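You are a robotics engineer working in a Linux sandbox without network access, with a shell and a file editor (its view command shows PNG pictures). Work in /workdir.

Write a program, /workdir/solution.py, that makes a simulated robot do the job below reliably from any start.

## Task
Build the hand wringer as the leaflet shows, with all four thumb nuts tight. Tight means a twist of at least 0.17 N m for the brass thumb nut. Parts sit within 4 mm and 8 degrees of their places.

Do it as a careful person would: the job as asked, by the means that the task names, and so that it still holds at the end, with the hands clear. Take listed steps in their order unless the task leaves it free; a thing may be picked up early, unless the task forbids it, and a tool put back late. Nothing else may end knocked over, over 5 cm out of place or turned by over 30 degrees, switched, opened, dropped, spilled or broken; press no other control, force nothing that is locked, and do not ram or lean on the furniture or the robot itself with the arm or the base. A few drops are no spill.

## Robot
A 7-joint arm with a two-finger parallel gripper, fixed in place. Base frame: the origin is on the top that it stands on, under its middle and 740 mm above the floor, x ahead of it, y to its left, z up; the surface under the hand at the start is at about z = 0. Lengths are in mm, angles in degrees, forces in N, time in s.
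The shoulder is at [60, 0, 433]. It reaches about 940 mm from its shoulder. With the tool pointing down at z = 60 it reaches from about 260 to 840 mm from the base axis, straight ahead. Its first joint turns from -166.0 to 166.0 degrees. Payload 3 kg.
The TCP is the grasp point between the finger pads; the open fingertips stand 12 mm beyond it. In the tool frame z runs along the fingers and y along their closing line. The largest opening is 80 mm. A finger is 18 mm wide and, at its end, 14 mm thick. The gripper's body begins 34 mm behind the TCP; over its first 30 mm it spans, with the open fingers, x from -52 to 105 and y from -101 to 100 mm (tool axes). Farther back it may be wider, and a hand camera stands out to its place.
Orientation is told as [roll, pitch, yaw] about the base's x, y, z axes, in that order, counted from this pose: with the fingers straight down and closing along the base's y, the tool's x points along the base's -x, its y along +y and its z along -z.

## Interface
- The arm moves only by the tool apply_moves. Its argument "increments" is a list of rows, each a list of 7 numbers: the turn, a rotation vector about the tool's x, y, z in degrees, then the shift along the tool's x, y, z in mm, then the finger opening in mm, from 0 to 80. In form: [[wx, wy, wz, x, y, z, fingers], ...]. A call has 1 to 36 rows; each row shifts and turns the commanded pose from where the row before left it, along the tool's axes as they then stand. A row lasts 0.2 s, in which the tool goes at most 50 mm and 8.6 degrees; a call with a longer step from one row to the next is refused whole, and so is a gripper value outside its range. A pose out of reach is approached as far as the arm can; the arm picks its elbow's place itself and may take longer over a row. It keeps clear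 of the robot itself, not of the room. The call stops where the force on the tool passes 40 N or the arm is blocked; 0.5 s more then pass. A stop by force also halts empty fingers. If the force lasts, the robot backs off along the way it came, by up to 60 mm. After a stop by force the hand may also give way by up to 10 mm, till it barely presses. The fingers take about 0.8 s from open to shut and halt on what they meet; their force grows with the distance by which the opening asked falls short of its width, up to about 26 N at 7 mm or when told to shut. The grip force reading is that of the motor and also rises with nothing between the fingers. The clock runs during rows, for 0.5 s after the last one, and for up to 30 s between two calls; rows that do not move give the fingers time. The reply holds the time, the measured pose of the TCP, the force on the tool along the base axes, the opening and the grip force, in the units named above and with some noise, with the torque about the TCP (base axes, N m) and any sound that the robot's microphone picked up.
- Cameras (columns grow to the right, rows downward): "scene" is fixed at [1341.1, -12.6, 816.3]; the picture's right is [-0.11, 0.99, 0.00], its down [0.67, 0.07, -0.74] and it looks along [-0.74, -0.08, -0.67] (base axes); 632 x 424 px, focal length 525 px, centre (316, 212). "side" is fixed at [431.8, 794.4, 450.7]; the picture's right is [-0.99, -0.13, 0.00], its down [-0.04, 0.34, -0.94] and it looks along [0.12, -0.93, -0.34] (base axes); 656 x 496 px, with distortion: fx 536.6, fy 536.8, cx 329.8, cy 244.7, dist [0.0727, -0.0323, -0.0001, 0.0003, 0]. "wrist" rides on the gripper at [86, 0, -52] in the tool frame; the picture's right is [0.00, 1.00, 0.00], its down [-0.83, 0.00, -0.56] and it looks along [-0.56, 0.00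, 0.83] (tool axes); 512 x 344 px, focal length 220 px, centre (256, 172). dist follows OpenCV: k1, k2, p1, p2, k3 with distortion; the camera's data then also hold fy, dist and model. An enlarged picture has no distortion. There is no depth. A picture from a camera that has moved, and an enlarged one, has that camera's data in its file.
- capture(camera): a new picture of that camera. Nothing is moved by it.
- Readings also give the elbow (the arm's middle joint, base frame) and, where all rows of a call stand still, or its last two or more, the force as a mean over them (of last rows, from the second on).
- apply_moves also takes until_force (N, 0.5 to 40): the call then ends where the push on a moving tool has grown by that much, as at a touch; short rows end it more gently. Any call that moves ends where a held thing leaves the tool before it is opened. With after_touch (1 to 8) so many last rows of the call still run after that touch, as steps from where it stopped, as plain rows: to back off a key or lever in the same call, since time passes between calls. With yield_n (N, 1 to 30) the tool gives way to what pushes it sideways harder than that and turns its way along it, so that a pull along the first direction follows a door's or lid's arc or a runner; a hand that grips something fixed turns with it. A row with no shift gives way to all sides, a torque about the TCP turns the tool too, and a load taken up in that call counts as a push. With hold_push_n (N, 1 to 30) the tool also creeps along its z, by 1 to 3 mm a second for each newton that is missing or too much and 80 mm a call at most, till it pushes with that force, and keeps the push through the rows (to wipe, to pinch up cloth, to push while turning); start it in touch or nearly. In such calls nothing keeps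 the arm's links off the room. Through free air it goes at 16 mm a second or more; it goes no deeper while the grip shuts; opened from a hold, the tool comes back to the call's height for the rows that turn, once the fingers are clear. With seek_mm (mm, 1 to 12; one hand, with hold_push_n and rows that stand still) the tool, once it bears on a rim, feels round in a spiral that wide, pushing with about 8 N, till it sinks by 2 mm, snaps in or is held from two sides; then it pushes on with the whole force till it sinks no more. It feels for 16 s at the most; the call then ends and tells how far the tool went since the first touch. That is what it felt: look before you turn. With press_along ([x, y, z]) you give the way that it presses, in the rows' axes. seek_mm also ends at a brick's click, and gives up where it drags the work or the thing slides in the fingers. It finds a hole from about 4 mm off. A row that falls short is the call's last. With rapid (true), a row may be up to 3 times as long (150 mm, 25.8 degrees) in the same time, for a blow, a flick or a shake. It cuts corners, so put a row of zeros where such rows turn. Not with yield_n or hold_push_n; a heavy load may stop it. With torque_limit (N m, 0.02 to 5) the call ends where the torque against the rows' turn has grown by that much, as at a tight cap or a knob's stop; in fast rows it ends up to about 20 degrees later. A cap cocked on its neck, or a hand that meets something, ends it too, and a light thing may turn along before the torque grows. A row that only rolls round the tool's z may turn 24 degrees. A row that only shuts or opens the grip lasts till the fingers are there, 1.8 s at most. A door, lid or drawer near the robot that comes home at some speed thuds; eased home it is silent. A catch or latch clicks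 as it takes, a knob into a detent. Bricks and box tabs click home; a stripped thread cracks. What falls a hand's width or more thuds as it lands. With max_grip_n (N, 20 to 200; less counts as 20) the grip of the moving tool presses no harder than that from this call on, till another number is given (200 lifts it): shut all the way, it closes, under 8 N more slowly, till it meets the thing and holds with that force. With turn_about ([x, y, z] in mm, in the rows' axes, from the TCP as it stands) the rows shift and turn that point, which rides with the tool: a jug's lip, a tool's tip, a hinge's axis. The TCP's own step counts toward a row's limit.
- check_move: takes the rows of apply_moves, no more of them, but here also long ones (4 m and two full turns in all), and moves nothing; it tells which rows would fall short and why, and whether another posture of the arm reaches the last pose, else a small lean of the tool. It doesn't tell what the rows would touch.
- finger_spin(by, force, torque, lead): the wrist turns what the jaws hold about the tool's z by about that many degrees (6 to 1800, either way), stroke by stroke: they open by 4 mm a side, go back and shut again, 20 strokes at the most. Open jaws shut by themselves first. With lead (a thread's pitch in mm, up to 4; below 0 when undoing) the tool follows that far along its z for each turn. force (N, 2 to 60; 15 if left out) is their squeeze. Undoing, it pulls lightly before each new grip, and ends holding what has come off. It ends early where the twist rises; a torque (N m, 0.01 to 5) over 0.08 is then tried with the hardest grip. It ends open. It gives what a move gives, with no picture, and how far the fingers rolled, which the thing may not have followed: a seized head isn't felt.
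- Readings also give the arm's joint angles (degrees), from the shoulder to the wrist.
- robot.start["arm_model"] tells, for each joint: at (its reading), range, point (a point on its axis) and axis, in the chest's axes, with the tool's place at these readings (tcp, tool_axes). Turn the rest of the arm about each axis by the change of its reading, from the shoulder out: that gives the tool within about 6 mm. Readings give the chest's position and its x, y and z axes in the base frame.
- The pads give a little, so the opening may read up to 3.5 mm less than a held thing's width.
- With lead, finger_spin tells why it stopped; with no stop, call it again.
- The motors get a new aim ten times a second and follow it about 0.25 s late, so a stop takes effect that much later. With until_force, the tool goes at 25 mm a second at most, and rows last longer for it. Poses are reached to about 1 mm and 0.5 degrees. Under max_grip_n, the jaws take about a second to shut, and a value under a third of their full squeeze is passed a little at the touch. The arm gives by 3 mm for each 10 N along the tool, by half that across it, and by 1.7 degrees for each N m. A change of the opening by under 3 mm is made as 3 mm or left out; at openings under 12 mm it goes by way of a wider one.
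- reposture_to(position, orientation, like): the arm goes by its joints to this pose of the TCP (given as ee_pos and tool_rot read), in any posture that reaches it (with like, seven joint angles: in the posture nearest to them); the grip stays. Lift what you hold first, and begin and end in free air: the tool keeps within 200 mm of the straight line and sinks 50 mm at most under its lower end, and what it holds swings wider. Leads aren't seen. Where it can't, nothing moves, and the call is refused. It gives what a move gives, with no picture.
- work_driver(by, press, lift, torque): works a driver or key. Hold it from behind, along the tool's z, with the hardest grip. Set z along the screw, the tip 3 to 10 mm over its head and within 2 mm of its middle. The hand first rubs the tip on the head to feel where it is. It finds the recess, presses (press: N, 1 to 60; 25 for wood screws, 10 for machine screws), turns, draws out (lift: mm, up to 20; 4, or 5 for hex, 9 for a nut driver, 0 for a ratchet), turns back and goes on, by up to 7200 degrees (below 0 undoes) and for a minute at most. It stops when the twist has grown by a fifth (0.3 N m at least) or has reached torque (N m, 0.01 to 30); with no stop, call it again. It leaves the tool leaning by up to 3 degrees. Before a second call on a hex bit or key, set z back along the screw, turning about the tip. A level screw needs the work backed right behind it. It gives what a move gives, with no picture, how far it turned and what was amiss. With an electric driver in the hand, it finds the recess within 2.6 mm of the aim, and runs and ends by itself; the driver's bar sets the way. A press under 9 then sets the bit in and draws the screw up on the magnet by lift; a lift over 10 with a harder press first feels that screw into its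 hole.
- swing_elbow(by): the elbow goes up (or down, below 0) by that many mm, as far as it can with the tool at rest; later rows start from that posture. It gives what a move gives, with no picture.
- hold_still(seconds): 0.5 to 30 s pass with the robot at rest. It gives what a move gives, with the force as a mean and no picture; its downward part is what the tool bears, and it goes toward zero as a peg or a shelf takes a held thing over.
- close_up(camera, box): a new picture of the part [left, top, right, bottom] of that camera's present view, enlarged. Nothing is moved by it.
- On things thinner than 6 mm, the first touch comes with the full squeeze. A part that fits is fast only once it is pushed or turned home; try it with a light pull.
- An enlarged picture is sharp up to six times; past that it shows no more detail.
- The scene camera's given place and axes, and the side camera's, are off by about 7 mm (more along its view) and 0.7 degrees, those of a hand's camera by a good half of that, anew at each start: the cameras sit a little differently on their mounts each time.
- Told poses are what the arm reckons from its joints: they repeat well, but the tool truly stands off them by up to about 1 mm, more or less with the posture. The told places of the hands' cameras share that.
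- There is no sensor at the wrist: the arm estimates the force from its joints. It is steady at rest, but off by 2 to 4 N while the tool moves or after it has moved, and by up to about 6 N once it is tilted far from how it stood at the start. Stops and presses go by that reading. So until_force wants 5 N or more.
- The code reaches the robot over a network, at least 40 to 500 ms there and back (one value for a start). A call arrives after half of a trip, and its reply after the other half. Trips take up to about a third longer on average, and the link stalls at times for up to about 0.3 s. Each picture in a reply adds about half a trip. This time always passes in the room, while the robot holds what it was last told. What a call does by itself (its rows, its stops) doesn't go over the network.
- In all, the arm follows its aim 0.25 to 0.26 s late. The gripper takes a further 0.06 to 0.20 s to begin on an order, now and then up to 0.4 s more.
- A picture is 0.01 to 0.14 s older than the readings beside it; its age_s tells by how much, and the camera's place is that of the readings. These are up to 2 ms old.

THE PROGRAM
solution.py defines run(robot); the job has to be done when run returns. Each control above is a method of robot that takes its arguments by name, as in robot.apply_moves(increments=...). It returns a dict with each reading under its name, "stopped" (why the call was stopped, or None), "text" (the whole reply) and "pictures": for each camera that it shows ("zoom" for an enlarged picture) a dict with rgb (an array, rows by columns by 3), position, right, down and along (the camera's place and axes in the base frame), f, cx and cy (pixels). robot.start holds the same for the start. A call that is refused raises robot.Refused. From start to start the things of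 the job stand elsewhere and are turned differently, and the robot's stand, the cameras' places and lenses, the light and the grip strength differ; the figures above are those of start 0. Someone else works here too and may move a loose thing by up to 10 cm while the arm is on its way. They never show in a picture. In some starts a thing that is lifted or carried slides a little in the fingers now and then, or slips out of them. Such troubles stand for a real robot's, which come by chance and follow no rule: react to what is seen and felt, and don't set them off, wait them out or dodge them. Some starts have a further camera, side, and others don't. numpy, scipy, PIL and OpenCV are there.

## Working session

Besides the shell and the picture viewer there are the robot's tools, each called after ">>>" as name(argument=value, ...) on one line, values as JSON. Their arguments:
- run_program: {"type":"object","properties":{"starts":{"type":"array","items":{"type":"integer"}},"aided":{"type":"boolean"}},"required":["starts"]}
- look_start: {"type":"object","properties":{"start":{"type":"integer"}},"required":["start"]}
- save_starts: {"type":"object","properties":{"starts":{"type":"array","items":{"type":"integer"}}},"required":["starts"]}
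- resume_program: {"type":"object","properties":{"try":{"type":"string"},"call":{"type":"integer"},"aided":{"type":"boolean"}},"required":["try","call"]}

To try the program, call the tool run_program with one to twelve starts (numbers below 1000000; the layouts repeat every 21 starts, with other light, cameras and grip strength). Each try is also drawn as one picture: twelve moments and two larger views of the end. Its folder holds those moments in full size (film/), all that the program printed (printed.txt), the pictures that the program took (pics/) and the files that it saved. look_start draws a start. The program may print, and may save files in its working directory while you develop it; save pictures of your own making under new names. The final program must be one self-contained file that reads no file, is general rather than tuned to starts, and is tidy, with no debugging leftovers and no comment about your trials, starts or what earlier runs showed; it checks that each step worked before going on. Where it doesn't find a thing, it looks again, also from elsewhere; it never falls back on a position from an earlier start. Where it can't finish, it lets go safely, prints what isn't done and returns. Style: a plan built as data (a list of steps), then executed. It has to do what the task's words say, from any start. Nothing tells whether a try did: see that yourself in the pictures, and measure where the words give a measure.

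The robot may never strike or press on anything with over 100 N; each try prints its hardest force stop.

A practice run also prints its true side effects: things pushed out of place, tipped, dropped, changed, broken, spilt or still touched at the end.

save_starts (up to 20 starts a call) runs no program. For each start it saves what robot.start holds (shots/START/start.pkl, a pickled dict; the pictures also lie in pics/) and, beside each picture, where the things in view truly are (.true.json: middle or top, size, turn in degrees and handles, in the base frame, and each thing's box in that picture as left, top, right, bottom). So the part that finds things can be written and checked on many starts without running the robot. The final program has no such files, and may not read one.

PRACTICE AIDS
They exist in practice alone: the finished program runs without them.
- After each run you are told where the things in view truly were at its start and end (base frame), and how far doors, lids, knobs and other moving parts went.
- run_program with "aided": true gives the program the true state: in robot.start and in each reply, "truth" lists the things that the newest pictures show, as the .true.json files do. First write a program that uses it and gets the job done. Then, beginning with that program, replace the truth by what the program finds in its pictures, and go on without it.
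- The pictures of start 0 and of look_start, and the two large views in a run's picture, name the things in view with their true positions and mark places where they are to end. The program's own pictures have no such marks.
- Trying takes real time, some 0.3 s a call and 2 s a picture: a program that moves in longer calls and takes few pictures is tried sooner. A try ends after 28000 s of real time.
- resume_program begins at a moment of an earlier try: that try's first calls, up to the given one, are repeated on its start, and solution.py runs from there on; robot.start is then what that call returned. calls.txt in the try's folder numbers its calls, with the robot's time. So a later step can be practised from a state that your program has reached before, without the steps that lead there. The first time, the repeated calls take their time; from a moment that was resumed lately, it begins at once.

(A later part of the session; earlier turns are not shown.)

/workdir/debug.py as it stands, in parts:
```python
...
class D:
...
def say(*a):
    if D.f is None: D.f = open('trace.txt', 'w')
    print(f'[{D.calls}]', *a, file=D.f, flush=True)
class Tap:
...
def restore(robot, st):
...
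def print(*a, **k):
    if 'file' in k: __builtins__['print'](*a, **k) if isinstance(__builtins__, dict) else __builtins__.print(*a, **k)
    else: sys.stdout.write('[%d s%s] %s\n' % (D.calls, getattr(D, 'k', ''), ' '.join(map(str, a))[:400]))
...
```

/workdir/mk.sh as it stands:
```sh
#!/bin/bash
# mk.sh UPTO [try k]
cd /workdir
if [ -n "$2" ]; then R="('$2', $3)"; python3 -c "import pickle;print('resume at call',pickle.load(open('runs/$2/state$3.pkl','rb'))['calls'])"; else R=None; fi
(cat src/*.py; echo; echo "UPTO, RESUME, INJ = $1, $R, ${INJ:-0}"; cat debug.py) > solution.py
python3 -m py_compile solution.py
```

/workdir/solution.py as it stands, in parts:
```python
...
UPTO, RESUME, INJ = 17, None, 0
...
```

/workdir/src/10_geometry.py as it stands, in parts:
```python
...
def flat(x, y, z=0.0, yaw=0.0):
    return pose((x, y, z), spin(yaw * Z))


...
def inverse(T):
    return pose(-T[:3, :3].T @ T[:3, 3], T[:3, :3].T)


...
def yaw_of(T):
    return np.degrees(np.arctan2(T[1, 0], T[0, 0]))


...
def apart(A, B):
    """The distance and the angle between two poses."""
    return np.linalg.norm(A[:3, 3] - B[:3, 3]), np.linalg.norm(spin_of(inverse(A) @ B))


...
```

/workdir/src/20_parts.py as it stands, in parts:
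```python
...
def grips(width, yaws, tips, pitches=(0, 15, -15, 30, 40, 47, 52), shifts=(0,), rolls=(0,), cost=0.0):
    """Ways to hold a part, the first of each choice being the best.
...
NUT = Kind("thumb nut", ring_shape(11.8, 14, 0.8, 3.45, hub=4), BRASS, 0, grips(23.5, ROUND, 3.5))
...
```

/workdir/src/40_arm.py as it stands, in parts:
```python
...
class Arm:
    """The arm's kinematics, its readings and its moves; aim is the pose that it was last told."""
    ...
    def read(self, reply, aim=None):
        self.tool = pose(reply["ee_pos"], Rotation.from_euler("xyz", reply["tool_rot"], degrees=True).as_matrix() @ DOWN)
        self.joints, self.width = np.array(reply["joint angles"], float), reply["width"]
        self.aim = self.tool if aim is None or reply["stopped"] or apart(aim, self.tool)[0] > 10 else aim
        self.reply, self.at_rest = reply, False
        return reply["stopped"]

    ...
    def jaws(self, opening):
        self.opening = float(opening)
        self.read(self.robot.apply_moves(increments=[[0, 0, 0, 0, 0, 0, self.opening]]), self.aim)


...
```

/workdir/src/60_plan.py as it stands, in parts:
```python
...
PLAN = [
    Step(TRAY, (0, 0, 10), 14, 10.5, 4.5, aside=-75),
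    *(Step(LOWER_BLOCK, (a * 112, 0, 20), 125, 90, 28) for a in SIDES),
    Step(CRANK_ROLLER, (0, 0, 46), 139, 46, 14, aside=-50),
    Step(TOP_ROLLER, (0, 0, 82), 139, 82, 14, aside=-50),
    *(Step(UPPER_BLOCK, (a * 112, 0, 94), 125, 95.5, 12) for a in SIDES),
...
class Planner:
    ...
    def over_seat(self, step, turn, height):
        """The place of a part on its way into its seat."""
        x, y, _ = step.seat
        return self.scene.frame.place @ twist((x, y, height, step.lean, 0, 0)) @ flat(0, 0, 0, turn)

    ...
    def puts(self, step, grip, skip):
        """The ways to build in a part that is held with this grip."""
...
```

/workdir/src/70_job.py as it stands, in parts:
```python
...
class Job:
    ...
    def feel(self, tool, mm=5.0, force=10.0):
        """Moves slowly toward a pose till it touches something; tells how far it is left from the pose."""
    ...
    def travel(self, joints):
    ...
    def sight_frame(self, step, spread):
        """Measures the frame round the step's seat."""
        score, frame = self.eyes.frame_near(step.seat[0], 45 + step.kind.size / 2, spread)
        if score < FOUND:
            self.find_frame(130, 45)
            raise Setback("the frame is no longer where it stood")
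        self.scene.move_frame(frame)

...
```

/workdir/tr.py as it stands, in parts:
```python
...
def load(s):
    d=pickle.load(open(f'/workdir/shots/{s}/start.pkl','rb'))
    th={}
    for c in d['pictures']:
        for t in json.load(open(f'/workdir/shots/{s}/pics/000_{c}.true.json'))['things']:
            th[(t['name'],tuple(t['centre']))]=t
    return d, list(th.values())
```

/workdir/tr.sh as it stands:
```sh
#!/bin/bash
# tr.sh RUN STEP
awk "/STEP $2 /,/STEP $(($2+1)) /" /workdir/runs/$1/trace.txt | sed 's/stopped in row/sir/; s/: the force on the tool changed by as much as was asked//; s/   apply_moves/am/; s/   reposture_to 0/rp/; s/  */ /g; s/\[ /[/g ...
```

```bash
cd /workdir; ./tr.sh 055_start107 3 | cut -c1-190 | head -90
```

```text
[168] STEP 3 crank roller at (0, 0) real 285
[169] am 1 t234 [413.8 152.1 128. ] [0.1 -14.9 176.6] F [1.2 -0.2 0.7] w 47.9 g 0.1 q [21 19 2 148 13 28 -166] 
[170] am 6 t236 [413.4 152.5 215.4] [0.1 -14.9 176.6] F [-0.1 -1.1 0.9] w 47.9 g 0.2 q [20 4 1 150 9 41 -163] 
[171] rp t238 [773.7 212. 153.4] [0.1 25. 104.7] F [-0.3 -1.5 -0.6] w 47.9 g 0.1 q [21 59 0 68 -29 59 -66] 
[173] fit 68 crank roller pic 60 score 0.83 at [781.73 180.03 40.27] yaw -75.2 d [0.12 -0.22 0.27] [-0. 0.12 0.02] 0.7s
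[174] am 5 t242 [778.7 192.6 110. ] [0.1 25. 104.8] F [-1.6 -1.6 1.4] w 47.9 g 0.0 q [20 64 0 66 -30 56 -66] 
[175] am 15 10.0 t245 [786.5 162.7 44.7] [0.2 25. 104.8] F [-1.3 0.5 2.4] w 47.9 g 0.0 q [18 73 -1 60 -30 53 -67] 
[176] am 1 t247 [786.7 162.8 45.2] [0.1 25. 104.8] F [-1.5 0. 2.5] w 36.4 g 41.2 q [18 73 -1 60 -30 53 -67] 
[177] am 7 25 t249 [786.9 163.2 75.1] [0.2 25. 104.8] F [-1.5 -0.4 -3.5] w 35.9 g 39.6 q [18 68 -1 64 -30 54 -68] 
[178] am 10 t252 [787.1 164.3 215. ] [0.2 25. 104.8] F [-1.3 1.1 -4.4] w 35.9 g 39.3 q [18 52 0 72 -29 61 -71] 
[179] rp t254 [456.9 164.6 289.8] [0. 25.3 7. ] F [-0.1 -0.1 -4.7] w 35.9 g 39.9 q [22 6 -2 131 6 68 10] 
[180] am 8 t256 [457.9 164.6 204.6] [0.1 25. 7.1] F [0.9 0. -4.4] w 35.9 g 39.7 q [22 16 -2 133 7 56 8] 
[181] am 4 t258 [451.7 214.3 203.7] [0.1 25.1 7.2] F [-0.3 -2.3 -4. ] w 35.9 g 39.5 q [25 18 1 130 9 56 12] 
[183] fit 69 crank roller pic 61 score 0.14 at [469.56 216.51 198.76] yaw -172.5 d [-0.26 -0.13 -0.26] [-0.08 -0.2 0.41] 0.1s
[183] fit 70 crank roller pic 61 score 0.18 at [470.74 216.49 194.93] yaw -173.1 d [-1.43 0.04 -4.1 ] [-0. -2.05 -0.21] 0.5s
[183] SETBACK the crank roller doesn't sit in the jaws as it should
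[184] am 5 15 t261 [451.9 214.5 228.8] [0.1 25.1 7.1] F [1.5 0.1 -5.1] w 35.9 g 39.3 q [25 15 1 130 9 60 13] 
[185] rp t262 [457.1 164.3 205.6] [0.1 25. 7.1] F [-3. 2.3 -4.4] w 35.9 g 39.5 q [22 16 -1 133 7 56 8] 
[186] am 4 t263 [451. 213.9 206.2] [0.1 25.1 7.2] F [-0.6 0.4 -4.1] w 35.9 g 39.4 q [24 17 2 130 9 57 12] 
[188] fit 71 crank roller pic 62 score 0.15 at [469.05 216.29 200.34] yaw -172.5 d [-0.65 -0.13 -0.49] [-0.08 -0.57 0.42] 0.2s
[188] fit 72 crank roller pic 62 score 0.18 at [469.15 216.15 198.24] yaw -172.7 d [-0.73 0.03 -2.58] [0.02 -2.18 0.19] 0.9s
[188] SETBACK the crank roller doesn't sit in the jaws as it should
[189] am 6 15 t267 [451.1 213.4 231.6] [0.1 25.1 7.1] F [0.9 1.7 -4.7] w 35.9 g 39.3 q [24 14 2 130 9 60 13] 
[190] rp t270 [786.2 162.6 214.9] [0. 25.1 104.5] F [-2.5 -0.5 -2.7] w 35.9 g 39.7 q [17 52 0 73 -30 60 -71] 
[191] am 12 t273 [786.2 162.6 74.4] [0.1 24.9 104.9] F [-1.2 1.2 -3.9] w 35.9 g 39.3 q [18 68 -1 64 -31 53 -68] 
[192] am 10 7 t275 [786.6 161.7 51.5] [0.1 24.5 105. ] F [-2.9 -3.3 -1.2] w 35.9 g 38.6 q [17 72 -1 61 -31 52 -68] 
[193] am 8 7 t278 [786.6 162. 45.5] [0.1 24.3 105.2] F [-1.7 0.2 3.7] w 35.7 g 38.9 q [17 72 -1 61 -31 52 -68] 
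[194] am 1 t279 [786.6 162.2 45.5] [0.1 24.3 105.2] F [-1.1 1.6 1.5] w 40.6 g 0.1 q [17 72 -1 61 -31 52 -68] 
[195] am 5 15 t281 [784.5 169.8 62.7] [0.1 24.3 105.2] F [-2.1 -0.8 -1.7] w 40.6 g 0.0 q [18 70 0 63 -31 53 -68] 
[196] am 7 t283 [774. 209.1 152.9] [0.1 24.3 105.2] F [-3.2 -1.3 -0.2] w 40.6 g 0.1 q [20 59 1 69 -30 59 -67] 
[197] am 1 t287 [774.3 209. 153.1] [0.1 24.3 105.2] F [-2.9 -1.4 -0.1] w 47.8 g 0.2 q [20 59 1 69 -30 59 -67] 
[198] rp t288 [784.6 214.8 151.7] [6.9 24.8 107.7] F [-2.5 -0.5 0.2] w 47.8 g 0.1 q [21 68 2 51 -27 72 -73] 
[200] fit 73 crank roller pic 63 score 0.34 at [781.7 178.35 40.03] yaw -74.4 d [1.62 -0.46 0.03] [-0. 0.02 0.84] 1.0s
[200] SETBACK the crank roller is no longer where it lay
[201] am 5 15 t292 [784.8 214.7 176.9] [6.8 24.8 107.6] F [0.2 -0.7 0.3] w 47.8 g 0.2 q [21 65 2 53 -27 73 -74] 
[202] rp t293 [814.7 164. 264.8] [-0.1 20.1 103.4] F [-2.1 -1. 0.5] w 47.8 g 0.1 q [16 54 0 61 -22 68 -78] 
[205] rp t297 [679.9 182.5 229.2] [-0.2 0. 16.4] F [-0.5 -0.6 -0.3] w 47.8 g 0.1 q [18 32 -2 105 1 43 -1] 
[208] rp t301 [741. 303.4 228.9] [0. -0.1 -73.3] F [-0.6 -0.4 1.4] w 47.8 g 0.1 q [25 49 -1 75 1 56 97] 
[211] rp t308 [801.2 122.2 229. ] [0.1 0.1 106.5] F [-0.6 1.1 1. ] w 47.8 g 0.0 q [8 50 2 72 -2 58 -96] 
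[213] examine 74 crank roller 3 score 0.79 [773.1 208.7 40.4] up [0. 0. 1.] 8s
[213] truth crank roller [781.0, 182.0, 40.0] tilt 0
[213] truth top roller [711.0, 166.0, 40.0] tilt 0
[214] am 1 t315 [801.2 122.2 229.1] [0. 0.1 106.5] F [-0.7 1. 1.1] w 47.8 g 0.1 q [8 50 2 72 -2 58 -96] 
[215] rp t316 [760.3 255. 154. ] [0.1 25. 105.3] F [-1.1 -1.1 -0.3] w 47.8 g 0.1 q [25 60 0 66 -29 62 -65] 
[217] fit 75 crank roller pic 68 score 0.74 at [773.16 208.99 40.15] yaw -74.5 d [-0.25 0.15 0.15] [0. -0.03 0.07] 0.7s
[218] am 5 t319 [765.7 234.7 110.1] [0.1 24.8 105.3] F [-0.1 -0.1 -1. ] w 47.8 g 0.0 q [24 65 0 65 -29 58 -65] 
[219] am 15 10.0 t323 [774.1 205.7 44.6] [0.2 24.8 105.3] F [-0.9 -0.6 0.9] w 47.8 g 0.0 q [22 73 -1 59 -29 54 -66] 
[220] am 1 t324 [774.1 205.8 44.5] [0.1 24.8 105.8] F [-1.8 -0.5 -0.7] w 35.7 g 41.0 q [22 73 -1 59 -30 54 -66] 
[221] am 6 25 t326 [773.5 205.8 73.4] [0.2 24.7 105.8] F [-1.3 -0.5 -3.2] w 35.7 g 41.1 q [21 69 -1 63 -30 54 -66] 
[222] am 10 t328 [773.1 205.2 214.6] [0.2 24.7 105.8] F [-0.5 -0.9 -5.3] w 35.7 g 41.1 q [21 52 0 72 -29 62 -70] 
[223] rp t331 [471.6 166.6 289.7] [-0.2 24.8 7.3] F [0.7 -2.5 -3.3] w 35.7 g 41.2 q [21 8 -1 129 6 68 10] 
[224] am 8 t333 [471.9 166.9 205. ] [-0.2 24.8 7.3] F [-0.2 -0.6 -7.4] w 35.7 g 40.5 q [21 18 0 130 6 57 8] 
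[225] am 4 t335 [465.5 216.6 204.3] [-0.3 24.8 7.3] F [-0.1 -1. -6.3] w 35.7 g 40.6 q [24 19 2 127 8 57 13] 
[227] fit 76 crank roller pic 69 score 0.59 at [468.69 216.48 199.9 ] yaw -172.6 d [0.32 0.32 0.17] [0.04 0.05 0.01] 0.2s
[227] fit 77 crank roller pic 69 score 0.61 at [468.62 216.51 200.3 ] yaw -172.6 d [0.38 0.28 0.58] [0.07 0.45 0.05] 0.8s
[228] fit 78 frame pic 70 score 0.65 at [475.82 166.85 -0.21] yaw -172.7 d [-0.76 0.12 -0.21] [0.01 0.03 0.08] 1.9s
[229] am 6 t339 [473.2 166.7 201.7] [-0.2 24.8 7.3] F [-1.3 1.1 -3.3] w 35.7 g 40.8 q [20 18 0 130 6 56 8] 
[230] am 11 10.0 t342 [472.5 166.7 149.7] [0.1 25.3 7.5] F [-1.7 -2.8 -3.4] w 35.7 g 41.6 q [20 25 0 129 7 51 7] 
[232] fit 79 crank roller pic 71 score 0.74 at [475.47 166.62 145.79] yaw -172.6 d [-0.1 0.12 0.2 ] [0.03 -0.56 -0.04] 0.3s
[232] fit 80 crank roller pic 71 score 0.73 at [475.84 166.69 146.49] yaw -172.6 d [-0.48 0.1 0.9 ] [0.02 -0.58 -0.04] 0.3s
[233] fit 81 frame pic 72 score 0.64 at [475.82 166.65 0.13] yaw -172.7 d [0.02 0.19 0.13] [-0.05 -0.01 0.05] 2.1s
[234] am 1 t344 [472.3 166.6 146.4] [0.3 24.6 7.6] F [-2. 0.1 -4.7] w 35.7 g 40.7 q [20 25 0 129 7 50 7] 
[235] am 10 12 t347 [473. 166.4 137.1] [0.3 24.7 7.6] F [-1. -0.6 -4.8] w 35.7 g 40.6 q [20 27 0 129 7 49 7] 
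[236] am 22 12 t352 [471.9 166.6 51. ] [0.3 24.7 7.6] F [1.1 -1.1 -4.9] w 35.7 g 41.1 q [20 40 1 125 8 40 6] 
[237] am 1 t353 [471.9 166.6 50.6] [0.3 24.6 7.6] F [0.7 -0.7 -1. ] w 40.6 g 0.0 q [20 40 1 125 8 40 6] 
[238] am 5 15 t355 [471.3 166.2 75.4] [0.3 24.6 7.6] F [-1.2 0.4 -1.1] w 40.6 g 0.0 q [20 36 1 126 8 42 6] 
[239] am 9 t357 [470.5 165.4 199.6] [0.3 24.6 7.5] F [-1.1 -0.4 -1.8] w 40.6 g 0.0 q [19 18 1 131 6 56 8] 
[240] rp t359 [427.6 153.8 308. ] [0.2 19.7 -8.4] F [0.3 -0.4 0.2] w 40.6 g 0.1 q [19 -5 0 142 10 61 21] 
[242] fit 82 frame pic 73 score 0.62 at [475.71 167.09 -0.09] yaw -172.7 d [0.06 -0.45 -0.09] [-0.04 -0. -0.04] 0.5s
[243] fit 83 crank roller pic 74 score 0.74 at [474.76 166.71 46.67] yaw -172.3 d [0.99 0.22 -3.24] [-0. 0.86 0.36] 0.3s
[243] inspect crank roller [0.74 0.75 0.93]
[243] STEP 4 top roller at (0, 0) real 409
```

```bash
cd /workdir; grep -l finger_spin runs/*/calls.txt | head -20
```

```text
runs/025_start0/calls.txt
runs/027_start0/calls.txt
runs/030_start0/calls.txt
runs/031_start0/calls.txt
runs/032_start0/calls.txt
runs/032_start19/calls.txt
runs/032_start2/calls.txt
runs/032_start3/calls.txt
runs/032_start4/calls.txt
runs/033_start0/calls.txt
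runs/034_start0/calls.txt
```

```bash
cd /workdir; grep -n -B3 -A1 ' twist ' runs/055_start104/trace.txt | sed 's/stopped in row/sir/; s/   apply_moves/am/; s/  */ /g' | cut -c1-230 | tail -32; python3 - <<'E'
import pickle
t=pickle.load(open('/workdir/runs/055_start104/truths.pkl','rb'))
for x in t[-8][1]:
    if 'nut' in x['name']: print(x)
E
```

```text
564-[581] am 28 t961 [436. -98.1 153.4] [ 0. 0.1 157.8] F [ 0.3 -1.1 0.2] w 33.4 g 0.1 q [ -44 14 23 156 -28 12 -152] 
565-[582] am 1 t962 [436.3 -98.1 153.6] [ 0. 0.1 157.6] F [ 0.3 -0.8 -0.1] w 22.9 g 21.5 q [ -44 14 23 156 -28 12 -152] 
566-[584] am 8 t964 [436.3 -98.1 153.6] [ 0. 0.1 152.4] F [ 1.1 0. -0.5] T-0.110 w 22.9 g 21.5 q [ -43 14 22 156 -27 12 -147] sir 3: the torque grew by the amount asked 
567:[585] twist True -0.11 -0.07 g 22.2
568-[586] am 4 t967 [436.2 -98.1 153.5] [ 0. 0.1 157.9] F [-1.1 1.2 1.2] w 33.8 g 0.0 q [ -44 15 23 156 -28 12 -152] 
--
617-[636] am 28 t1079 [666.2 -87.1 153.6] [ 0.1 -0.1 164.4] F [-0.5 1.1 1.1] w 33.4 g 0.0 q [ -34 39 26 111 -28 36 -154] 
618-[637] am 1 t1080 [666.3 -87. 153.7] [ 0.1 -0.1 164.4] F [0.1 2. 1.6] w 22.9 g 21.9 q [ -34 39 26 111 -28 36 -154] 
619-[639] am 8 t1082 [666.2 -87. 153.7] [ 0.1 -0.1 164.2] F [0.3 1.2 1.7] T0.100 w 22.9 g 21.5 q [ -34 39 26 111 -28 36 -154] sir 2: the torque grew by the amount asked 
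620:[640] twist True 0.1 0.18 g 22.1
621-[641] am 4 t1085 [666.2 -87. 153.7] [ 0.1 -0.1 164.1] F [0.2 1.2 1.7] w 33.8 g 0.1 q [ -34 39 26 111 -28 36 -154] 
--
671-[692] am 28 t1200 [ 449. -147. 154.5] [ 0.1 0.1 151.5] F [0.4 0.9 1.7] w 33.8 g 0.0 q [ -48 17 22 151 -26 15 -154] 
672-[693] am 1 t1201 [ 449.4 -146.4 154.4] [ 0.2 0.2 151.5] F [1.2 3.4 1.9] w 23.1 g 22.0 q [ -48 17 22 151 -26 15 -153] 
673-[695] am 8 t1204 [ 449.8 -146.8 154.3] [ -0.2 0. 139. ] F [0.1 2.2 0.5] T-0.030 w 22.9 g 22.3 q [ -46 16 20 151 -22 14 -143] sir 6: the torque grew by the amount asked 
674:[696] twist False -0.03 0.1 g 22.2
675-[697] am 4 t1207 [ 449.5 -146.6 154.2] [ -0.1 0. 151.8] F [-1.8 1. 0.9] w 33.8 g 0.1 q [ -48 17 23 151 -25 15 -154] 
676-[698] am 28 t1214 [ 449.5 -146.6 154.5] [ 0.1 0.1 151.9] F [-0.5 1.8 1.6] w 34.0 g 0.0 q [ -49 17 23 151 -27 15 -153] 
677-[699] am 1 t1215 [ 449.6 -146.4 154.4] [ 0.1 0.1 151.9] F [-0.3 3. 0.9] w 23.1 g 22.1 q [ -49 17 23 151 -27 15 -153] 
678-[701] am 8 t1219 [ 449.5 -146.9 154.3] [ 0. 0. 128.] F [-0.8 -0.9 0. ] T0.170 w 23.1 g 21.9 q [ -44 16 19 151 -22 14 -133] 
679:[702] twist False 0.17 0.08 g 21.6
680-[703] am 5 t1222 [ 449.4 -146.6 154.3] [ 0.1 0. 151.3] F [-0.6 0.4 -0.1] w 33.2 g 0.0 q [ -49 17 23 151 -27 15 -152] 
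681-[704] am 28 t1228 [ 449.3 -146.5 154.2] [ -0.1 -0.2 151.3] F [-1.4 -0.4 0.1] w 33.8 g 0.1 q [ -48 17 22 151 -25 15 -154] 
682-[705] am 1 t1229 [ 449.4 -146.2 154.2] [ -0.1 -0.2 151.3] F [-0.6 0.8 0.3] w 23.1 g 22.2 q [ -48 17 22 151 -25 15 -154] 
683-[707] am 8 t1233 [ 449.5 -146.7 154.1] [ 0. -0.3 135. ] F [ 0.1 -0.8 0.5] T-0.160 w 22.9 g 21.4 q [ -45 16 20 151 -22 15 -140] sir 7: the torque grew by the amount asked 
684:[708] twist False -0.16 -0.14 g 22.0
685-[709] am 4 t1236 [ 449.4 -146.9 154.1] [ 0. -0.3 151.7] F [-0.4 0.8 1.1] w 33.8 g 0.0 q [ -48 17 22 151 -25 15 -154] 
686-[710] am 28 t1243 [ 449.5 -146.5 154.1] [ 0. -0.2 151.8] F [-0.4 1.3 1.2] w 33.8 g 0.1 q [ -50 17 24 151 -26 15 -153] 
687-[711] am 1 t1244 [ 449.7 -146.4 154.1] [ 0. -0.2 151.7] F [-0.4 1.6 1.7] w 23.1 g 21.8 q [ -50 17 24 151 -26 15 -153] 
688-[713] am 8 t1246 [ 449.7 -146.4 154. ] [ 0. -0.2 149.9] F [-0.1 1.8 -1. ] T-0.140 w 23.3 g 21.6 q [ -49 17 23 151 -26 15 -152] sir 2: the torque grew by the amount asked 
689:[714] twist True -0.14 -0.07 g 21.8
690-[715] am 4 t1249 [ 449.6 -146.3 153.9] [ 0. -0.2 151.8] F [0.5 1.7 0.6] w 33.2 g 0.2 q [ -50 17 24 151 -27 15 -153] 
{'name': 'brass thumb nut', 'centre': [652.0, -38.0, 142.0], 'size': [23.0, 23.0, 14.0], 'yaw': -157.0, 'tilt': 0, 'foot_top_z': [135.0, 149.0]}
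{'name': 'brass thumb nut', 'centre': [449.0, -146.0, 142.0], 'size': [23.0, 23.0, 14.0], 'yaw': 167.0, 'tilt': 0, 'foot_top_z': [135.0, 149.0]}
```

```bash
cd /workdir; cat mkp.sh; cat > probe.py <<'E'

_roll = Arm.roll
def roll(self, *strokes):
    r = _roll(self, *strokes)
    if len(strokes) == 2:
        rep = self.robot.capture(camera='wrist')
        nuts = sorted((t for t in rep.get('truth', []) if 'nut' in t['name']), key=lambda t: np.linalg.norm(np.array(t['centre']) - self.tool[:3, 3]))
        say('NUT', nuts[0]['yaw'] if nuts else None, nuts[0]['centre'] if nuts else None)
    return r
Arm.roll = roll
def tz(arm):
    arm.read(arm.robot.hold_still(seconds=1.0), arm.aim); return arm.reply['wrist_torque'][2]
def resists2(self, torque):
    start = self.aim; out = []
    for opening in (0, 34, 0, 34):
        self.jaws(opening); a = tz(self)
        rows = [[0, 0, 4, 0, 0, 0, opening]] * 6
        self.read(self.robot.apply_moves(increments=rows), self.aim @ flat(0, 0, 0, 24)); b0 = self.reply['wrist_torque'][2]; b = tz(self)
        self.jaws(34); c = tz(self)
        out.append((opening, a, b0, b, c))
        _roll(self, (-24, 34))
    say('SLIP', out)
    return True
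Arm.resists = resists2
E
./mkp.sh 15 055_start104 11
```

```text
#!/bin/bash
# mkp.sh UPTO [try k] : like mk.sh, with probe.py appended
cd /workdir; ./mk.sh "$@"; cat probe.py >> solution.py; python3 -m py_compile solution.py
resume at call 482
```

>>> resume_program(try="055_start104", call=482, aided=true)

```text
start 104: the program ran to its end; ended at 1365 s after 354 calls; force stops 0; side effects: none; picture: runs/056_start104/film.png
truly, at the start (base frame, mm): wringer frame middle [550.0, -92.0, 75.0], turned -165.0 degrees; drip tray middle [180.0, -145.0, 7.0], turned -82.0 degrees; crank roller middle [863.0, -119.0, 40.0], turned -69.0 degrees; top roller middle [786.0, -117.0, 40.0], turned -69.0 degrees; lower block middle [364.0, 133.0, 7.0], turned -171.0 degrees; upper block middle [374.0, 43.0, 11.0], turned 179.0 degrees; rubber buffer middle [304.0, 143.0, 8.0], turned -166.0 degrees; cheek yoke middle [302.0, -31.0, 5.0], turned -88.0 degrees; feed board middle [690.0, 109.0, 5.0], turned 177.0 degrees; lower block middle [276.0, 96.0, 7.0], turned -176.0 degrees; upper block middle [302.0, 24.0, 11.0], turned -172.0 degrees; rubber buffer middle [211.0, -11.0, 8.0], turned 155.0 degrees; cheek yoke middle [295.0, -69.0, 5.0], turned -96.0 degrees; feed board middle [600.0, 49.0, 5.0], turned 180.0 degrees; brass thumb nut middle [320.0, -244.0, 7.0], turned 166.0 degrees; brass thumb nut middle [322.0, -150.0, 7.0], turned 175.0 degrees
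truly, at the end (base frame, mm): wringer frame middle [550.0, -92.0, 75.0], turned -165.0 degrees; drip tray middle [550.0, -92.0, 17.0], turned 15.0 degrees; crank roller middle [523.0, -99.0, 46.0], turned -165.0 degrees; top roller middle [550.0, -92.0, 82.0], turned 15.0 degrees; lower block middle [659.0, -63.0, 27.0], turned -165.0 degrees; upper block middle [659.0, -63.0, 105.0], turned -165.0 degrees; rubber buffer middle [659.0, -63.0, 115.0], turned 119.0 degrees; cheek yoke middle [659.0, -63.0, 130.0], turned -164.0 degrees; feed board middle [690.0, 109.0, 5.0], turned 177.0 degrees; lower block middle [442.0, -122.0, 27.0], turned 15.0 degrees; upper block middle [442.0, -122.0, 105.0], turned 15.0 degrees; rubber buffer middle [442.0, -122.0, 115.0], turned 60.0 degrees; cheek yoke middle [443.0, -121.0, 130.0], turned -165.0 degrees; feed board middle [600.0, 49.0, 5.0], turned 180.0 degrees; brass thumb nut middle [652.0, -39.0, 142.0], turned -155.0 degrees; brass thumb nut middle [449.0, -146.0, 142.0], turned 169.0 degrees
[836 s15] calls 836 real 628
```

```bash
cd /workdir; grep 'NUT\|SLIP' runs/056_start104/trace.txt | sed 's/np.float64//g' | cut -c1-200; grep -n 'wrist_torque\|torque' runs/056_start104/calls.txt | tail -3 | cut -c1-300
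```

```text
[519] NUT -44.0 [652.0, -39.0, 147.0]
[521] NUT 62.0 [652.0, -39.0, 146.0]
[523] NUT 167.0 [652.0, -39.0, 145.0]
[525] NUT -88.0 [652.0, -39.0, 145.0]
[527] NUT 17.0 [652.0, -39.0, 144.0]
[529] NUT 122.0 [652.0, -39.0, 143.0]
[531] NUT -133.0 [652.0, -39.0, 143.0]
[533] NUT -27.0 [652.0, -39.0, 142.0]
[535] NUT -155.0 [652.0, -39.0, 142.0]
[563] SLIP [(0, 0.25, 0.16, 0.06, 0.09), (34, -0.01, 0.08, 0.06, 0.06), (0, 0.09, 0.22, 0.13, 0.1), (34, -0.03, 0.02, 0.02, 0.02)]
[607] NUT 175.0 [322.0, -150.0, 7.0]
[609] NUT 175.0 [322.0, -150.0, 7.0]
[611] NUT 175.0 [322.0, -150.0, 7.0]
[613] NUT 175.0 [322.0, -150.0, 7.0]
[615] NUT 175.0 [322.0, -150.0, 7.0]
[617] NUT 175.0 [322.0, -150.0, 7.0]
[619] NUT 175.0 [322.0, -150.0, 7.0]
[621] NUT 175.0 [322.0, -150.0, 7.0]
[623] NUT 175.0 [322.0, -150.0, 7.0]
[651] SLIP [(0, 0.16, 0.1, 0.02, 0.11), (34, -0.08, -0.1, -0.1, -0.1), (0, 0.03, -0.02, -0.16, -0.07), (34, 0.07, 0.03, 0.04, 0.03)]
[695] NUT -155.0 [652.0, -39.0, 142.0]
[697] NUT -155.0 [652.0, -39.0, 142.0]
[699] NUT -155.0 [652.0, -39.0, 142.0]
[701] NUT -155.0 [652.0, -39.0, 142.0]
[703] NUT -155.0 [652.0, -39.0, 142.0]
[705] NUT -155.0 [652.0, -39.0, 142.0]
[707] NUT -155.0 [652.0, -39.0, 142.0]
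[709] NUT -155.0 [652.0, -39.0, 142.0]
[711] NUT -155.0 [652.0, -39.0, 142.0]
[739] SLIP [(0, -0.06, 0.01, 0.06, 0.07), (34, -0.03, 0.13, 0.13, 0.13), (0, -0.11, 0.06, -0.04, 0.01), (34, 0.09, 0.06, 0.06, 0.05)]
[784] NUT -76.0 [449.0, -146.0, 147.0]
[786] NUT 29.0 [449.0, -146.0, 146.0]
[788] NUT 135.0 [449.0, -146.0, 145.0]
[790] NUT -121.0 [449.0, -146.0, 145.0]
[792] NUT -15.0 [449.0, -146.0, 144.0]
[794] NUT 90.0 [449.0, -146.0, 143.0]
[796] NUT -165.0 [449.0, -146.0, 143.0]
[798] NUT -60.0 [449.0, -146.0, 142.0]
[800] NUT 169.0 [449.0, -146.0, 142.0]
[828] SLIP [(0, 0.02, 0.12, 0.06, 0.04), (34, -0.06, -0.05, -0.01, -0.02), (0, 0.01, 0.39, 0.25, 0.21), (34, 0.07, -0.09, -0.09, -0.1)]
```

```bash
cd /workdir; cat > n1.py <<'E'
import pickle,sys,glob,re,numpy as np
for d in sorted(glob.glob('runs/%s_start*'%sys.argv[1])):
    T=pickle.load(open(d+'/truths.pkl','rb'))
    g=[float(l.split()[-1]) for l in open(d+'/trace.txt') if ' twist ' in l]
    seen={}
    for c,tr in T:
        for t in tr:
            if 'nut' in t['name'] and t['centre'][2]>140:
                key=next((k for k in seen if np.hypot(k[0]-t['centre'][0],k[1]-t['centre'][1])<10),tuple(t['centre'][:2]))
                seen.setdefault(key,[]).append((c,t['centre'][2],t['yaw']))
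    out=[]
    for k,v in seen.items():
        a=[x for x in v if 147<=x[1]<=149]; b=[x for x in v if x[1]<=143]
        if a and b: out.append('%4d'%((a[-1][2]-b[-1][2]+180)%360-180))
    print(d[-3:], 'g %.0f'%np.mean(g), *out)
E
python3 n1.py 055; python3 n1.py 048 2>&1 | tail -12
```

```text
100 g 37   16   16
101 g 30   12   13
102 g 33   16   18
103 g 44   19   18
104 g 22    8   12
105 g 33   18   18
106 g 26   14   14
107 g 41   20   20
108 g 25   12   12
109 g 28   14   13
110 g 42   18   18
111 g 35   13   14
rt1 g nan   19   19
t12 g nan
t13 g nan    7   12
t23 g nan   11   10
t25 g nan    8   11
t26 g nan   19   19
t28 g nan   22   21
t29 g nan   16   16
rt3 g nan
t31 g nan   20   20
rt6 g nan
rt9 g nan   10   11
```

```bash
cd /workdir; cat > probe.py <<'E'

def tz(arm, s=0.5):
    arm.read(arm.robot.hold_still(seconds=s), arm.aim); return arm.reply['wrist_torque'][2]
def nutyaw(arm):
    rep = arm.robot.capture(camera='wrist')
    nuts = sorted((t for t in rep.get('truth', []) if 'nut' in t['name']), key=lambda t: np.linalg.norm(np.array(t['centre']) - arm.tool[:3, 3]))
    return nuts[0]['yaw'] if nuts else None
def run(robot):
    tap = Tap(robot); D.k = 0
    job = D.job = restore(tap, pickle.load(open(f'/workdir/runs/{RESUME[0]}/state{RESUME[1]}.pkl', 'rb')))
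    step = PLAN[11]; self = job
    arm, nut, grip = self.arm, self.built[step], NUT.grips[0]
    put = min(self.planner.puts(step, grip, [nut]), default=None, key=lambda put: put.cost + 0.1 * abs(put.joints[6] - arm.mid_roll))
    opening = grip.width + 10
    arm.jaws(opening); self.travel(put.joints); self.sight_frame(step, 6)
    self.feel(self.planner.over_seat(step, put.turn, step.seat[2] - step.thread / 2) @ grip.tool, 3)
    arm.roll((arm.mid_roll - 30 - put.joints[6], opening)); start = arm.aim
    say('YAW', nutyaw(arm))
    for o in (opening, 0):
        for lim in (0.05, 0.1, 0.15, 0.2, 0.25, 0.3, 0.4):
            arm.roll((yaw_of(inverse(arm.aim) @ start), opening), (10, opening))
            arm.jaws(o); a = tz(arm); t0 = arm.tool
            stopped = arm.read(tap.apply_moves(increments=[[0, 0, 2, 0, 0, 0, o]] * 15, torque_limit=lim)); b = arm.reply['wrist_torque'][2]
            c = tz(arm); ang = apart(t0, arm.tool)[1]; arm.jaws(opening); d = tz(arm)
            say('LIM', o, lim, bool(stopped), '%.1f' % ang, a, b, c, d)
    say('YAW', nutyaw(arm))
    for tq in (0.17, 0.25, 0.4):
        arm.roll((yaw_of(inverse(arm.aim) @ start), opening))
        r = tap.finger_spin(by=60, torque=tq, lead=1.0, force=60); arm.read(r); say('SPIN', tq, r['text'].replace('\n', ' | ')[:900]); say('YAW', nutyaw(arm))
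E
./mkp.sh 15 055_start104 12
```

```text
resume at call 538
```

>>> resume_program(try="055_start104", call=538, aided=true)

```text
start 104: the program ran to its end; ended at 1046 s after 115 calls; force stops 0; side effects: none; picture: runs/057_start104/film.png
truly, at the start (base frame, mm): wringer frame middle [550.0, -92.0, 75.0], turned -165.0 degrees; drip tray middle [180.0, -145.0, 7.0], turned -82.0 degrees; crank roller middle [863.0, -119.0, 40.0], turned -69.0 degrees; top roller middle [786.0, -117.0, 40.0], turned -69.0 degrees; lower block middle [364.0, 133.0, 7.0], turned -171.0 degrees; upper block middle [374.0, 43.0, 11.0], turned 179.0 degrees; rubber buffer middle [304.0, 143.0, 8.0], turned -166.0 degrees; cheek yoke middle [302.0, -31.0, 5.0], turned -88.0 degrees; feed board middle [690.0, 109.0, 5.0], turned 177.0 degrees; lower block middle [276.0, 96.0, 7.0], turned -176.0 degrees; upper block middle [302.0, 24.0, 11.0], turned -172.0 degrees; rubber buffer middle [211.0, -11.0, 8.0], turned 155.0 degrees; cheek yoke middle [295.0, -69.0, 5.0], turned -96.0 degrees; feed board middle [600.0, 49.0, 5.0], turned 180.0 degrees; brass thumb nut middle [320.0, -244.0, 7.0], turned 166.0 degrees; brass thumb nut middle [322.0, -150.0, 7.0], turned 175.0 degrees
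truly, at the end (base frame, mm): wringer frame middle [550.0, -92.0, 75.0], turned -165.0 degrees; drip tray middle [550.0, -92.0, 17.0], turned 15.0 degrees; crank roller middle [523.0, -99.0, 46.0], turned -165.0 degrees; top roller middle [550.0, -93.0, 82.0], turned 15.0 degrees; lower block middle [659.0, -63.0, 27.0], turned -165.0 degrees; upper block middle [659.0, -63.0, 105.0], turned -165.0 degrees; rubber buffer middle [659.0, -63.0, 115.0], turned 119.0 degrees; cheek yoke middle [659.0, -63.0, 130.0], turned -164.0 degrees; feed board middle [690.0, 109.0, 5.0], turned 177.0 degrees; upper block middle [442.0, -122.0, 105.0], turned 15.0 degrees; rubber buffer middle [442.0, -122.0, 115.0], turned 60.0 degrees; cheek yoke middle [443.0, -121.0, 130.0], turned -165.0 degrees; feed board middle [600.0, 49.0, 5.0], turned 180.0 degrees; brass thumb nut middle [652.0, -38.0, 142.0], turned -155.0 degrees; brass thumb nut middle [322.0, -150.0, 7.0], turned 175.0 degrees; brass thumb nut middle [414.0, 109.0, 7.0], turned -169.0 degrees
```

```bash
cd /workdir; grep 'YAW\|LIM\|SPIN' runs/057_start104/trace.txt | cut -c1-1000
```

```text
[545] YAW -156.0
[552] LIM 33.5 0.05 True 18.8 0.15 -0.01 -0.01 0.0
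[559] LIM 33.5 0.1 False 30.1 0.12 0.03 0.03 0.03
[566] LIM 33.5 0.15 True 18.8 0.07 0.04 0.05 0.04
[573] LIM 33.5 0.2 False 30.0 0.17 -0.01 -0.01 -0.01
[580] LIM 33.5 0.25 False 29.9 0.0 0.03 0.02 0.02
[587] LIM 33.5 0.3 False 29.9 0.14 0.12 0.12 0.12
[594] LIM 33.5 0.4 False 30.0 0.04 0.01 0.0 0.0
[601] LIM 0 0.05 True 0.8 -0.02 -0.03 0.05 0.11
[608] LIM 0 0.1 True 1.3 0.05 -0.31 -0.21 -0.09
[615] LIM 0 0.15 True 1.8 -0.09 -0.04 0.07 0.15
[622] LIM 0 0.2 False 29.9 0.23 -0.06 -0.03 0.01
[629] LIM 0 0.25 True 3.8 -0.14 -0.2 -0.09 -0.05
[636] LIM 0 0.3 True 9.1 -0.07 0.08 0.06 0.06
[643] LIM 0 0.4 False 29.9 0.0 0.05 -0.03 0.02
[644] YAW -154.0
[646] SPIN 0.17 t: 1028.1 | ee_pos: [651.6, -38.9, 152.0] | tool_rot: [0.0, 0.0, 53.3] | wrist_force: [0.2, 0.6, -0.1] | mean force: [0.3, 0.62, -0.14] | wrist_torque: [-0.21, 0.0, 0.04] | width: 36.8 | gripper_force: 0.0 | joint angles: [-9.4, 33.5, 5.4, 116.8, -6.0, 29.9, -52.9] | elbow: [300.8, -32.1, 651.1] | chest position: [-0.2, -0.0, 433.0] | chest axes: [[1.0, 0.0, 0.0], [0.0, 1.0, 0.0], [0.0, 0.0, 1.0]] | fingers rolled: 12.0 | strokes: 2 | stopped: the twist at the wrist rose to the torque asked for
[647] YAW -154.0
[649] SPIN 0.25 t: 1037.3 | ee_pos: [651.7, -38.6, 151.7] | tool_rot: [0.0, -0.2, 11.1] | wrist_force: [0.1, -0.5, 0.6] | mean force: [0.16, -0.44, 0.65] | wrist_torque: [-0.04, 0.04, 0.04] | width: 36.3 | gripper_force: 0.1 | joint angles: [-3.2, 33.4, -0.5, 117.0, 0.7, 29.4, -15.4] | elbow: [302.1, -14.1, 652.2] | chest position: [-0.2, -0.0, 433.0] | chest axes: [[1.0, 0.0, 0.0], [0.0, 1.0, 0.0], [0.0, 0.0, 1.0]] | fingers rolled: 60.0 | strokes: 1
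[650] YAW -155.0
[652] SPIN 0.4 t: 1046.2 | ee_pos: [651.7, -38.6, 151.5] | tool_rot: [-0.2, 0.2, 11.3] | wrist_force: [0.0, -1.9, -0.2] | mean force: [0.05, -1.93, -0.2] | wrist_torque: [0.17, -0.05, 0.0] | width: 36.3 | gripper_force: 0.1 | joint angles: [-3.2, 33.5, -0.5, 116.8, 0.1, 29.9, -15.0] | elbow: [303.0, -14.1, 651.0] | chest position: [-0.2, -0.0, 433.0] | chest axes: [[1.0, 0.0, 0.0], [0.0, 1.0, 0.0], [0.0, 0.0, 1.0]] | fingers rolled: 60.0 | strokes: 1
[653] YAW -155.0
```

```bash
cd /workdir; cat > n2.py <<'E'
import pickle,sys,glob,re,numpy as np,itertools
for d in sorted(glob.glob('runs/%s_start*'%sys.argv[1])):
    T=pickle.load(open(d+'/truths.pkl','rb'))
    g=[float(l.split()[-1]) for l in open(d+'/trace.txt') if ' twist ' in l]
    seen={}
    for c,tr in T:
        for t in tr:
            if 'nut' in t['name'] and t['centre'][2]>140:
                key=next((k for k in seen if np.hypot(k[0]-t['centre'][0],k[1]-t['centre'][1])<10),tuple(t['centre'][:2]))
                seen.setdefault(key,[]).append((c,t['centre'][2],t['yaw']))
    for k,v in seen.items():
        a=[x for x in v if 147<=x[1]<=149]
        if not a: continue
        print(d[-3:], 'g %.0f'%np.mean(g), [(k2[0],int((a[-1][2]-k2[1]+180)%360-180),len(list(gr))) for k2,gr in itertools.groupby(v,key=lambda x:(int(x[1]),x[2]))])
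E
python3 n2.py 055
```

```text
100 g 37 [(172, 0, 2), (164, -1, 2), (148, 0, 3), (142, 16, 24)]
100 g 37 [(172, 1, 2), (164, 0, 2), (148, 0, 3), (142, 16, 14)]
101 g 30 [(172, 0, 2), (165, 0, 2), (148, 0, 3), (142, 12, 24)]
101 g 30 [(172, 0, 2), (164, 0, 2), (148, 0, 3), (142, 13, 14)]
102 g 33 [(171, 0, 2), (164, 0, 2), (148, 0, 3), (142, 17, 10), (142, 16, 14)]
102 g 33 [(172, 0, 2), (164, 0, 2), (148, 0, 3), (142, 18, 14)]
103 g 44 [(173, 0, 2), (164, 0, 2), (148, 0, 3), (142, 19, 24)]
103 g 44 [(171, 0, 2), (164, 0, 2), (148, 0, 3), (142, 18, 14)]
104 g 22 [(172, 0, 2), (164, 0, 2), (148, 0, 3), (142, 8, 44)]
104 g 22 [(173, 3, 2), (164, 3, 2), (148, 0, 3), (142, 12, 14)]
105 g 33 [(172, 0, 2), (164, 0, 2), (148, 0, 3), (142, 18, 29)]
105 g 33 [(173, 0, 2), (164, 0, 2), (148, 0, 3), (142, 18, 19)]
106 g 26 [(173, 0, 2), (164, 0, 2), (148, 0, 3), (142, 14, 24)]
106 g 26 [(172, 0, 2), (164, 0, 2), (148, 0, 3), (142, 14, 14)]
107 g 41 [(172, 0, 2), (164, 0, 1), (163, 0, 1), (148, 0, 3), (142, 20, 24)]
107 g 41 [(172, 0, 2), (165, 0, 2), (148, 0, 3), (142, 20, 14)]
108 g 25 [(172, 3, 2), (163, 3, 2), (148, 0, 3), (142, 12, 24)]
108 g 25 [(172, 0, 2), (163, 0, 2), (148, 0, 3), (142, 12, 14)]
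109 g 28 [(171, 0, 2), (163, 0, 2), (148, 0, 3), (142, 14, 24)]
109 g 28 [(173, 1, 2), (164, 1, 2), (148, 0, 3), (142, 13, 14)]
110 g 42 [(173, 0, 2), (164, 0, 2), (148, 0, 3), (142, 18, 24)]
110 g 42 [(173, -1, 2), (164, -1, 2), (148, 0, 3), (142, 18, 14)]
111 g 35 [(173, -1, 2), (164, -1, 2), (148, 0, 3), (142, 13, 24)]
111 g 35 [(171, 2, 2), (164, 2, 2), (148, 0, 3), (142, 14, 14)]
```

```bash
cd /workdir; python3 - <<'E'
s=open('probe.py').read()
i=s.index("    for o in (opening, 0):")
s=s[:i]+'''    for o, deg, lim, n in ((opening, 4, 0.02, 4), (0, 2, 0.08, 8), (0, 6, 0.08, 8), (0, 20, 0.08, 8)):
        for rep in range(n):
            arm.roll((yaw_of(inverse(arm.aim) @ start), opening), (10, opening))
            arm.jaws(o); a = tz(arm); t0 = arm.tool
            stopped = arm.read(tap.apply_moves(increments=[[0, 0, deg, 0, 0, 0, o]] * 4, torque_limit=lim)); b = arm.reply['wrist_torque'][2]; tb = arm.reply['t']
            c = tz(arm); ang = apart(t0, arm.tool)[1]; c2 = tz(arm, 2); arm.jaws(opening); d = tz(arm)
            say('LIM', o, deg, bool(stopped), '%.1f' % ang, a, b, c, c2, d, ' b-d %.2f b-c2 %.2f' % (b - d, b - c2))
        say('YAW', nutyaw(arm))
'''
open('probe.py','w').write(s)
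E
./mkp.sh 15 055_start104 12
```

```text
resume at call 538
```

>>> resume_program(try="055_start104", call=538, aided=true)

```text
start 104: the program ran to its end; ended at 1185 s after 235 calls; force stops 0; side effects: none; picture: runs/058_start104/film.png
truly, at the start (base frame, mm): wringer frame middle [550.0, -92.0, 75.0], turned -165.0 degrees; drip tray middle [180.0, -145.0, 7.0], turned -82.0 degrees; crank roller middle [863.0, -119.0, 40.0], turned -69.0 degrees; top roller middle [786.0, -117.0, 40.0], turned -69.0 degrees; lower block middle [364.0, 133.0, 7.0], turned -171.0 degrees; upper block middle [374.0, 43.0, 11.0], turned 179.0 degrees; rubber buffer middle [304.0, 143.0, 8.0], turned -166.0 degrees; cheek yoke middle [302.0, -31.0, 5.0], turned -88.0 degrees; feed board middle [690.0, 109.0, 5.0], turned 177.0 degrees; lower block middle [276.0, 96.0, 7.0], turned -176.0 degrees; upper block middle [302.0, 24.0, 11.0], turned -172.0 degrees; rubber buffer middle [211.0, -11.0, 8.0], turned 155.0 degrees; cheek yoke middle [295.0, -69.0, 5.0], turned -96.0 degrees; feed board middle [600.0, 49.0, 5.0], turned 180.0 degrees; brass thumb nut middle [320.0, -244.0, 7.0], turned 166.0 degrees; brass thumb nut middle [322.0, -150.0, 7.0], turned 175.0 degrees
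truly, at the end (base frame, mm): wringer frame middle [550.0, -92.0, 75.0], turned -165.0 degrees; drip tray middle [550.0, -92.0, 17.0], turned 15.0 degrees; crank roller middle [523.0, -99.0, 46.0], turned -165.0 degrees; top roller middle [550.0, -92.0, 82.0], turned 15.0 degrees; lower block middle [659.0, -62.0, 27.0], turned -165.0 degrees; upper block middle [659.0, -63.0, 105.0], turned -165.0 degrees; rubber buffer middle [659.0, -62.0, 115.0], turned 119.0 degrees; cheek yoke middle [659.0, -63.0, 130.0], turned -164.0 degrees; feed board middle [690.0, 109.0, 5.0], turned 177.0 degrees; upper block middle [442.0, -122.0, 105.0], turned 15.0 degrees; rubber buffer middle [442.0, -122.0, 115.0], turned 60.0 degrees; cheek yoke middle [443.0, -122.0, 130.0], turned -165.0 degrees; feed board middle [600.0, 49.0, 5.0], turned 180.0 degrees; brass thumb nut middle [652.0, -38.0, 142.0], turned -155.0 degrees; brass thumb nut middle [322.0, -150.0, 7.0], turned 175.0 degrees; brass thumb nut middle [414.0, 109.0, 7.0], turned -169.0 degrees
```

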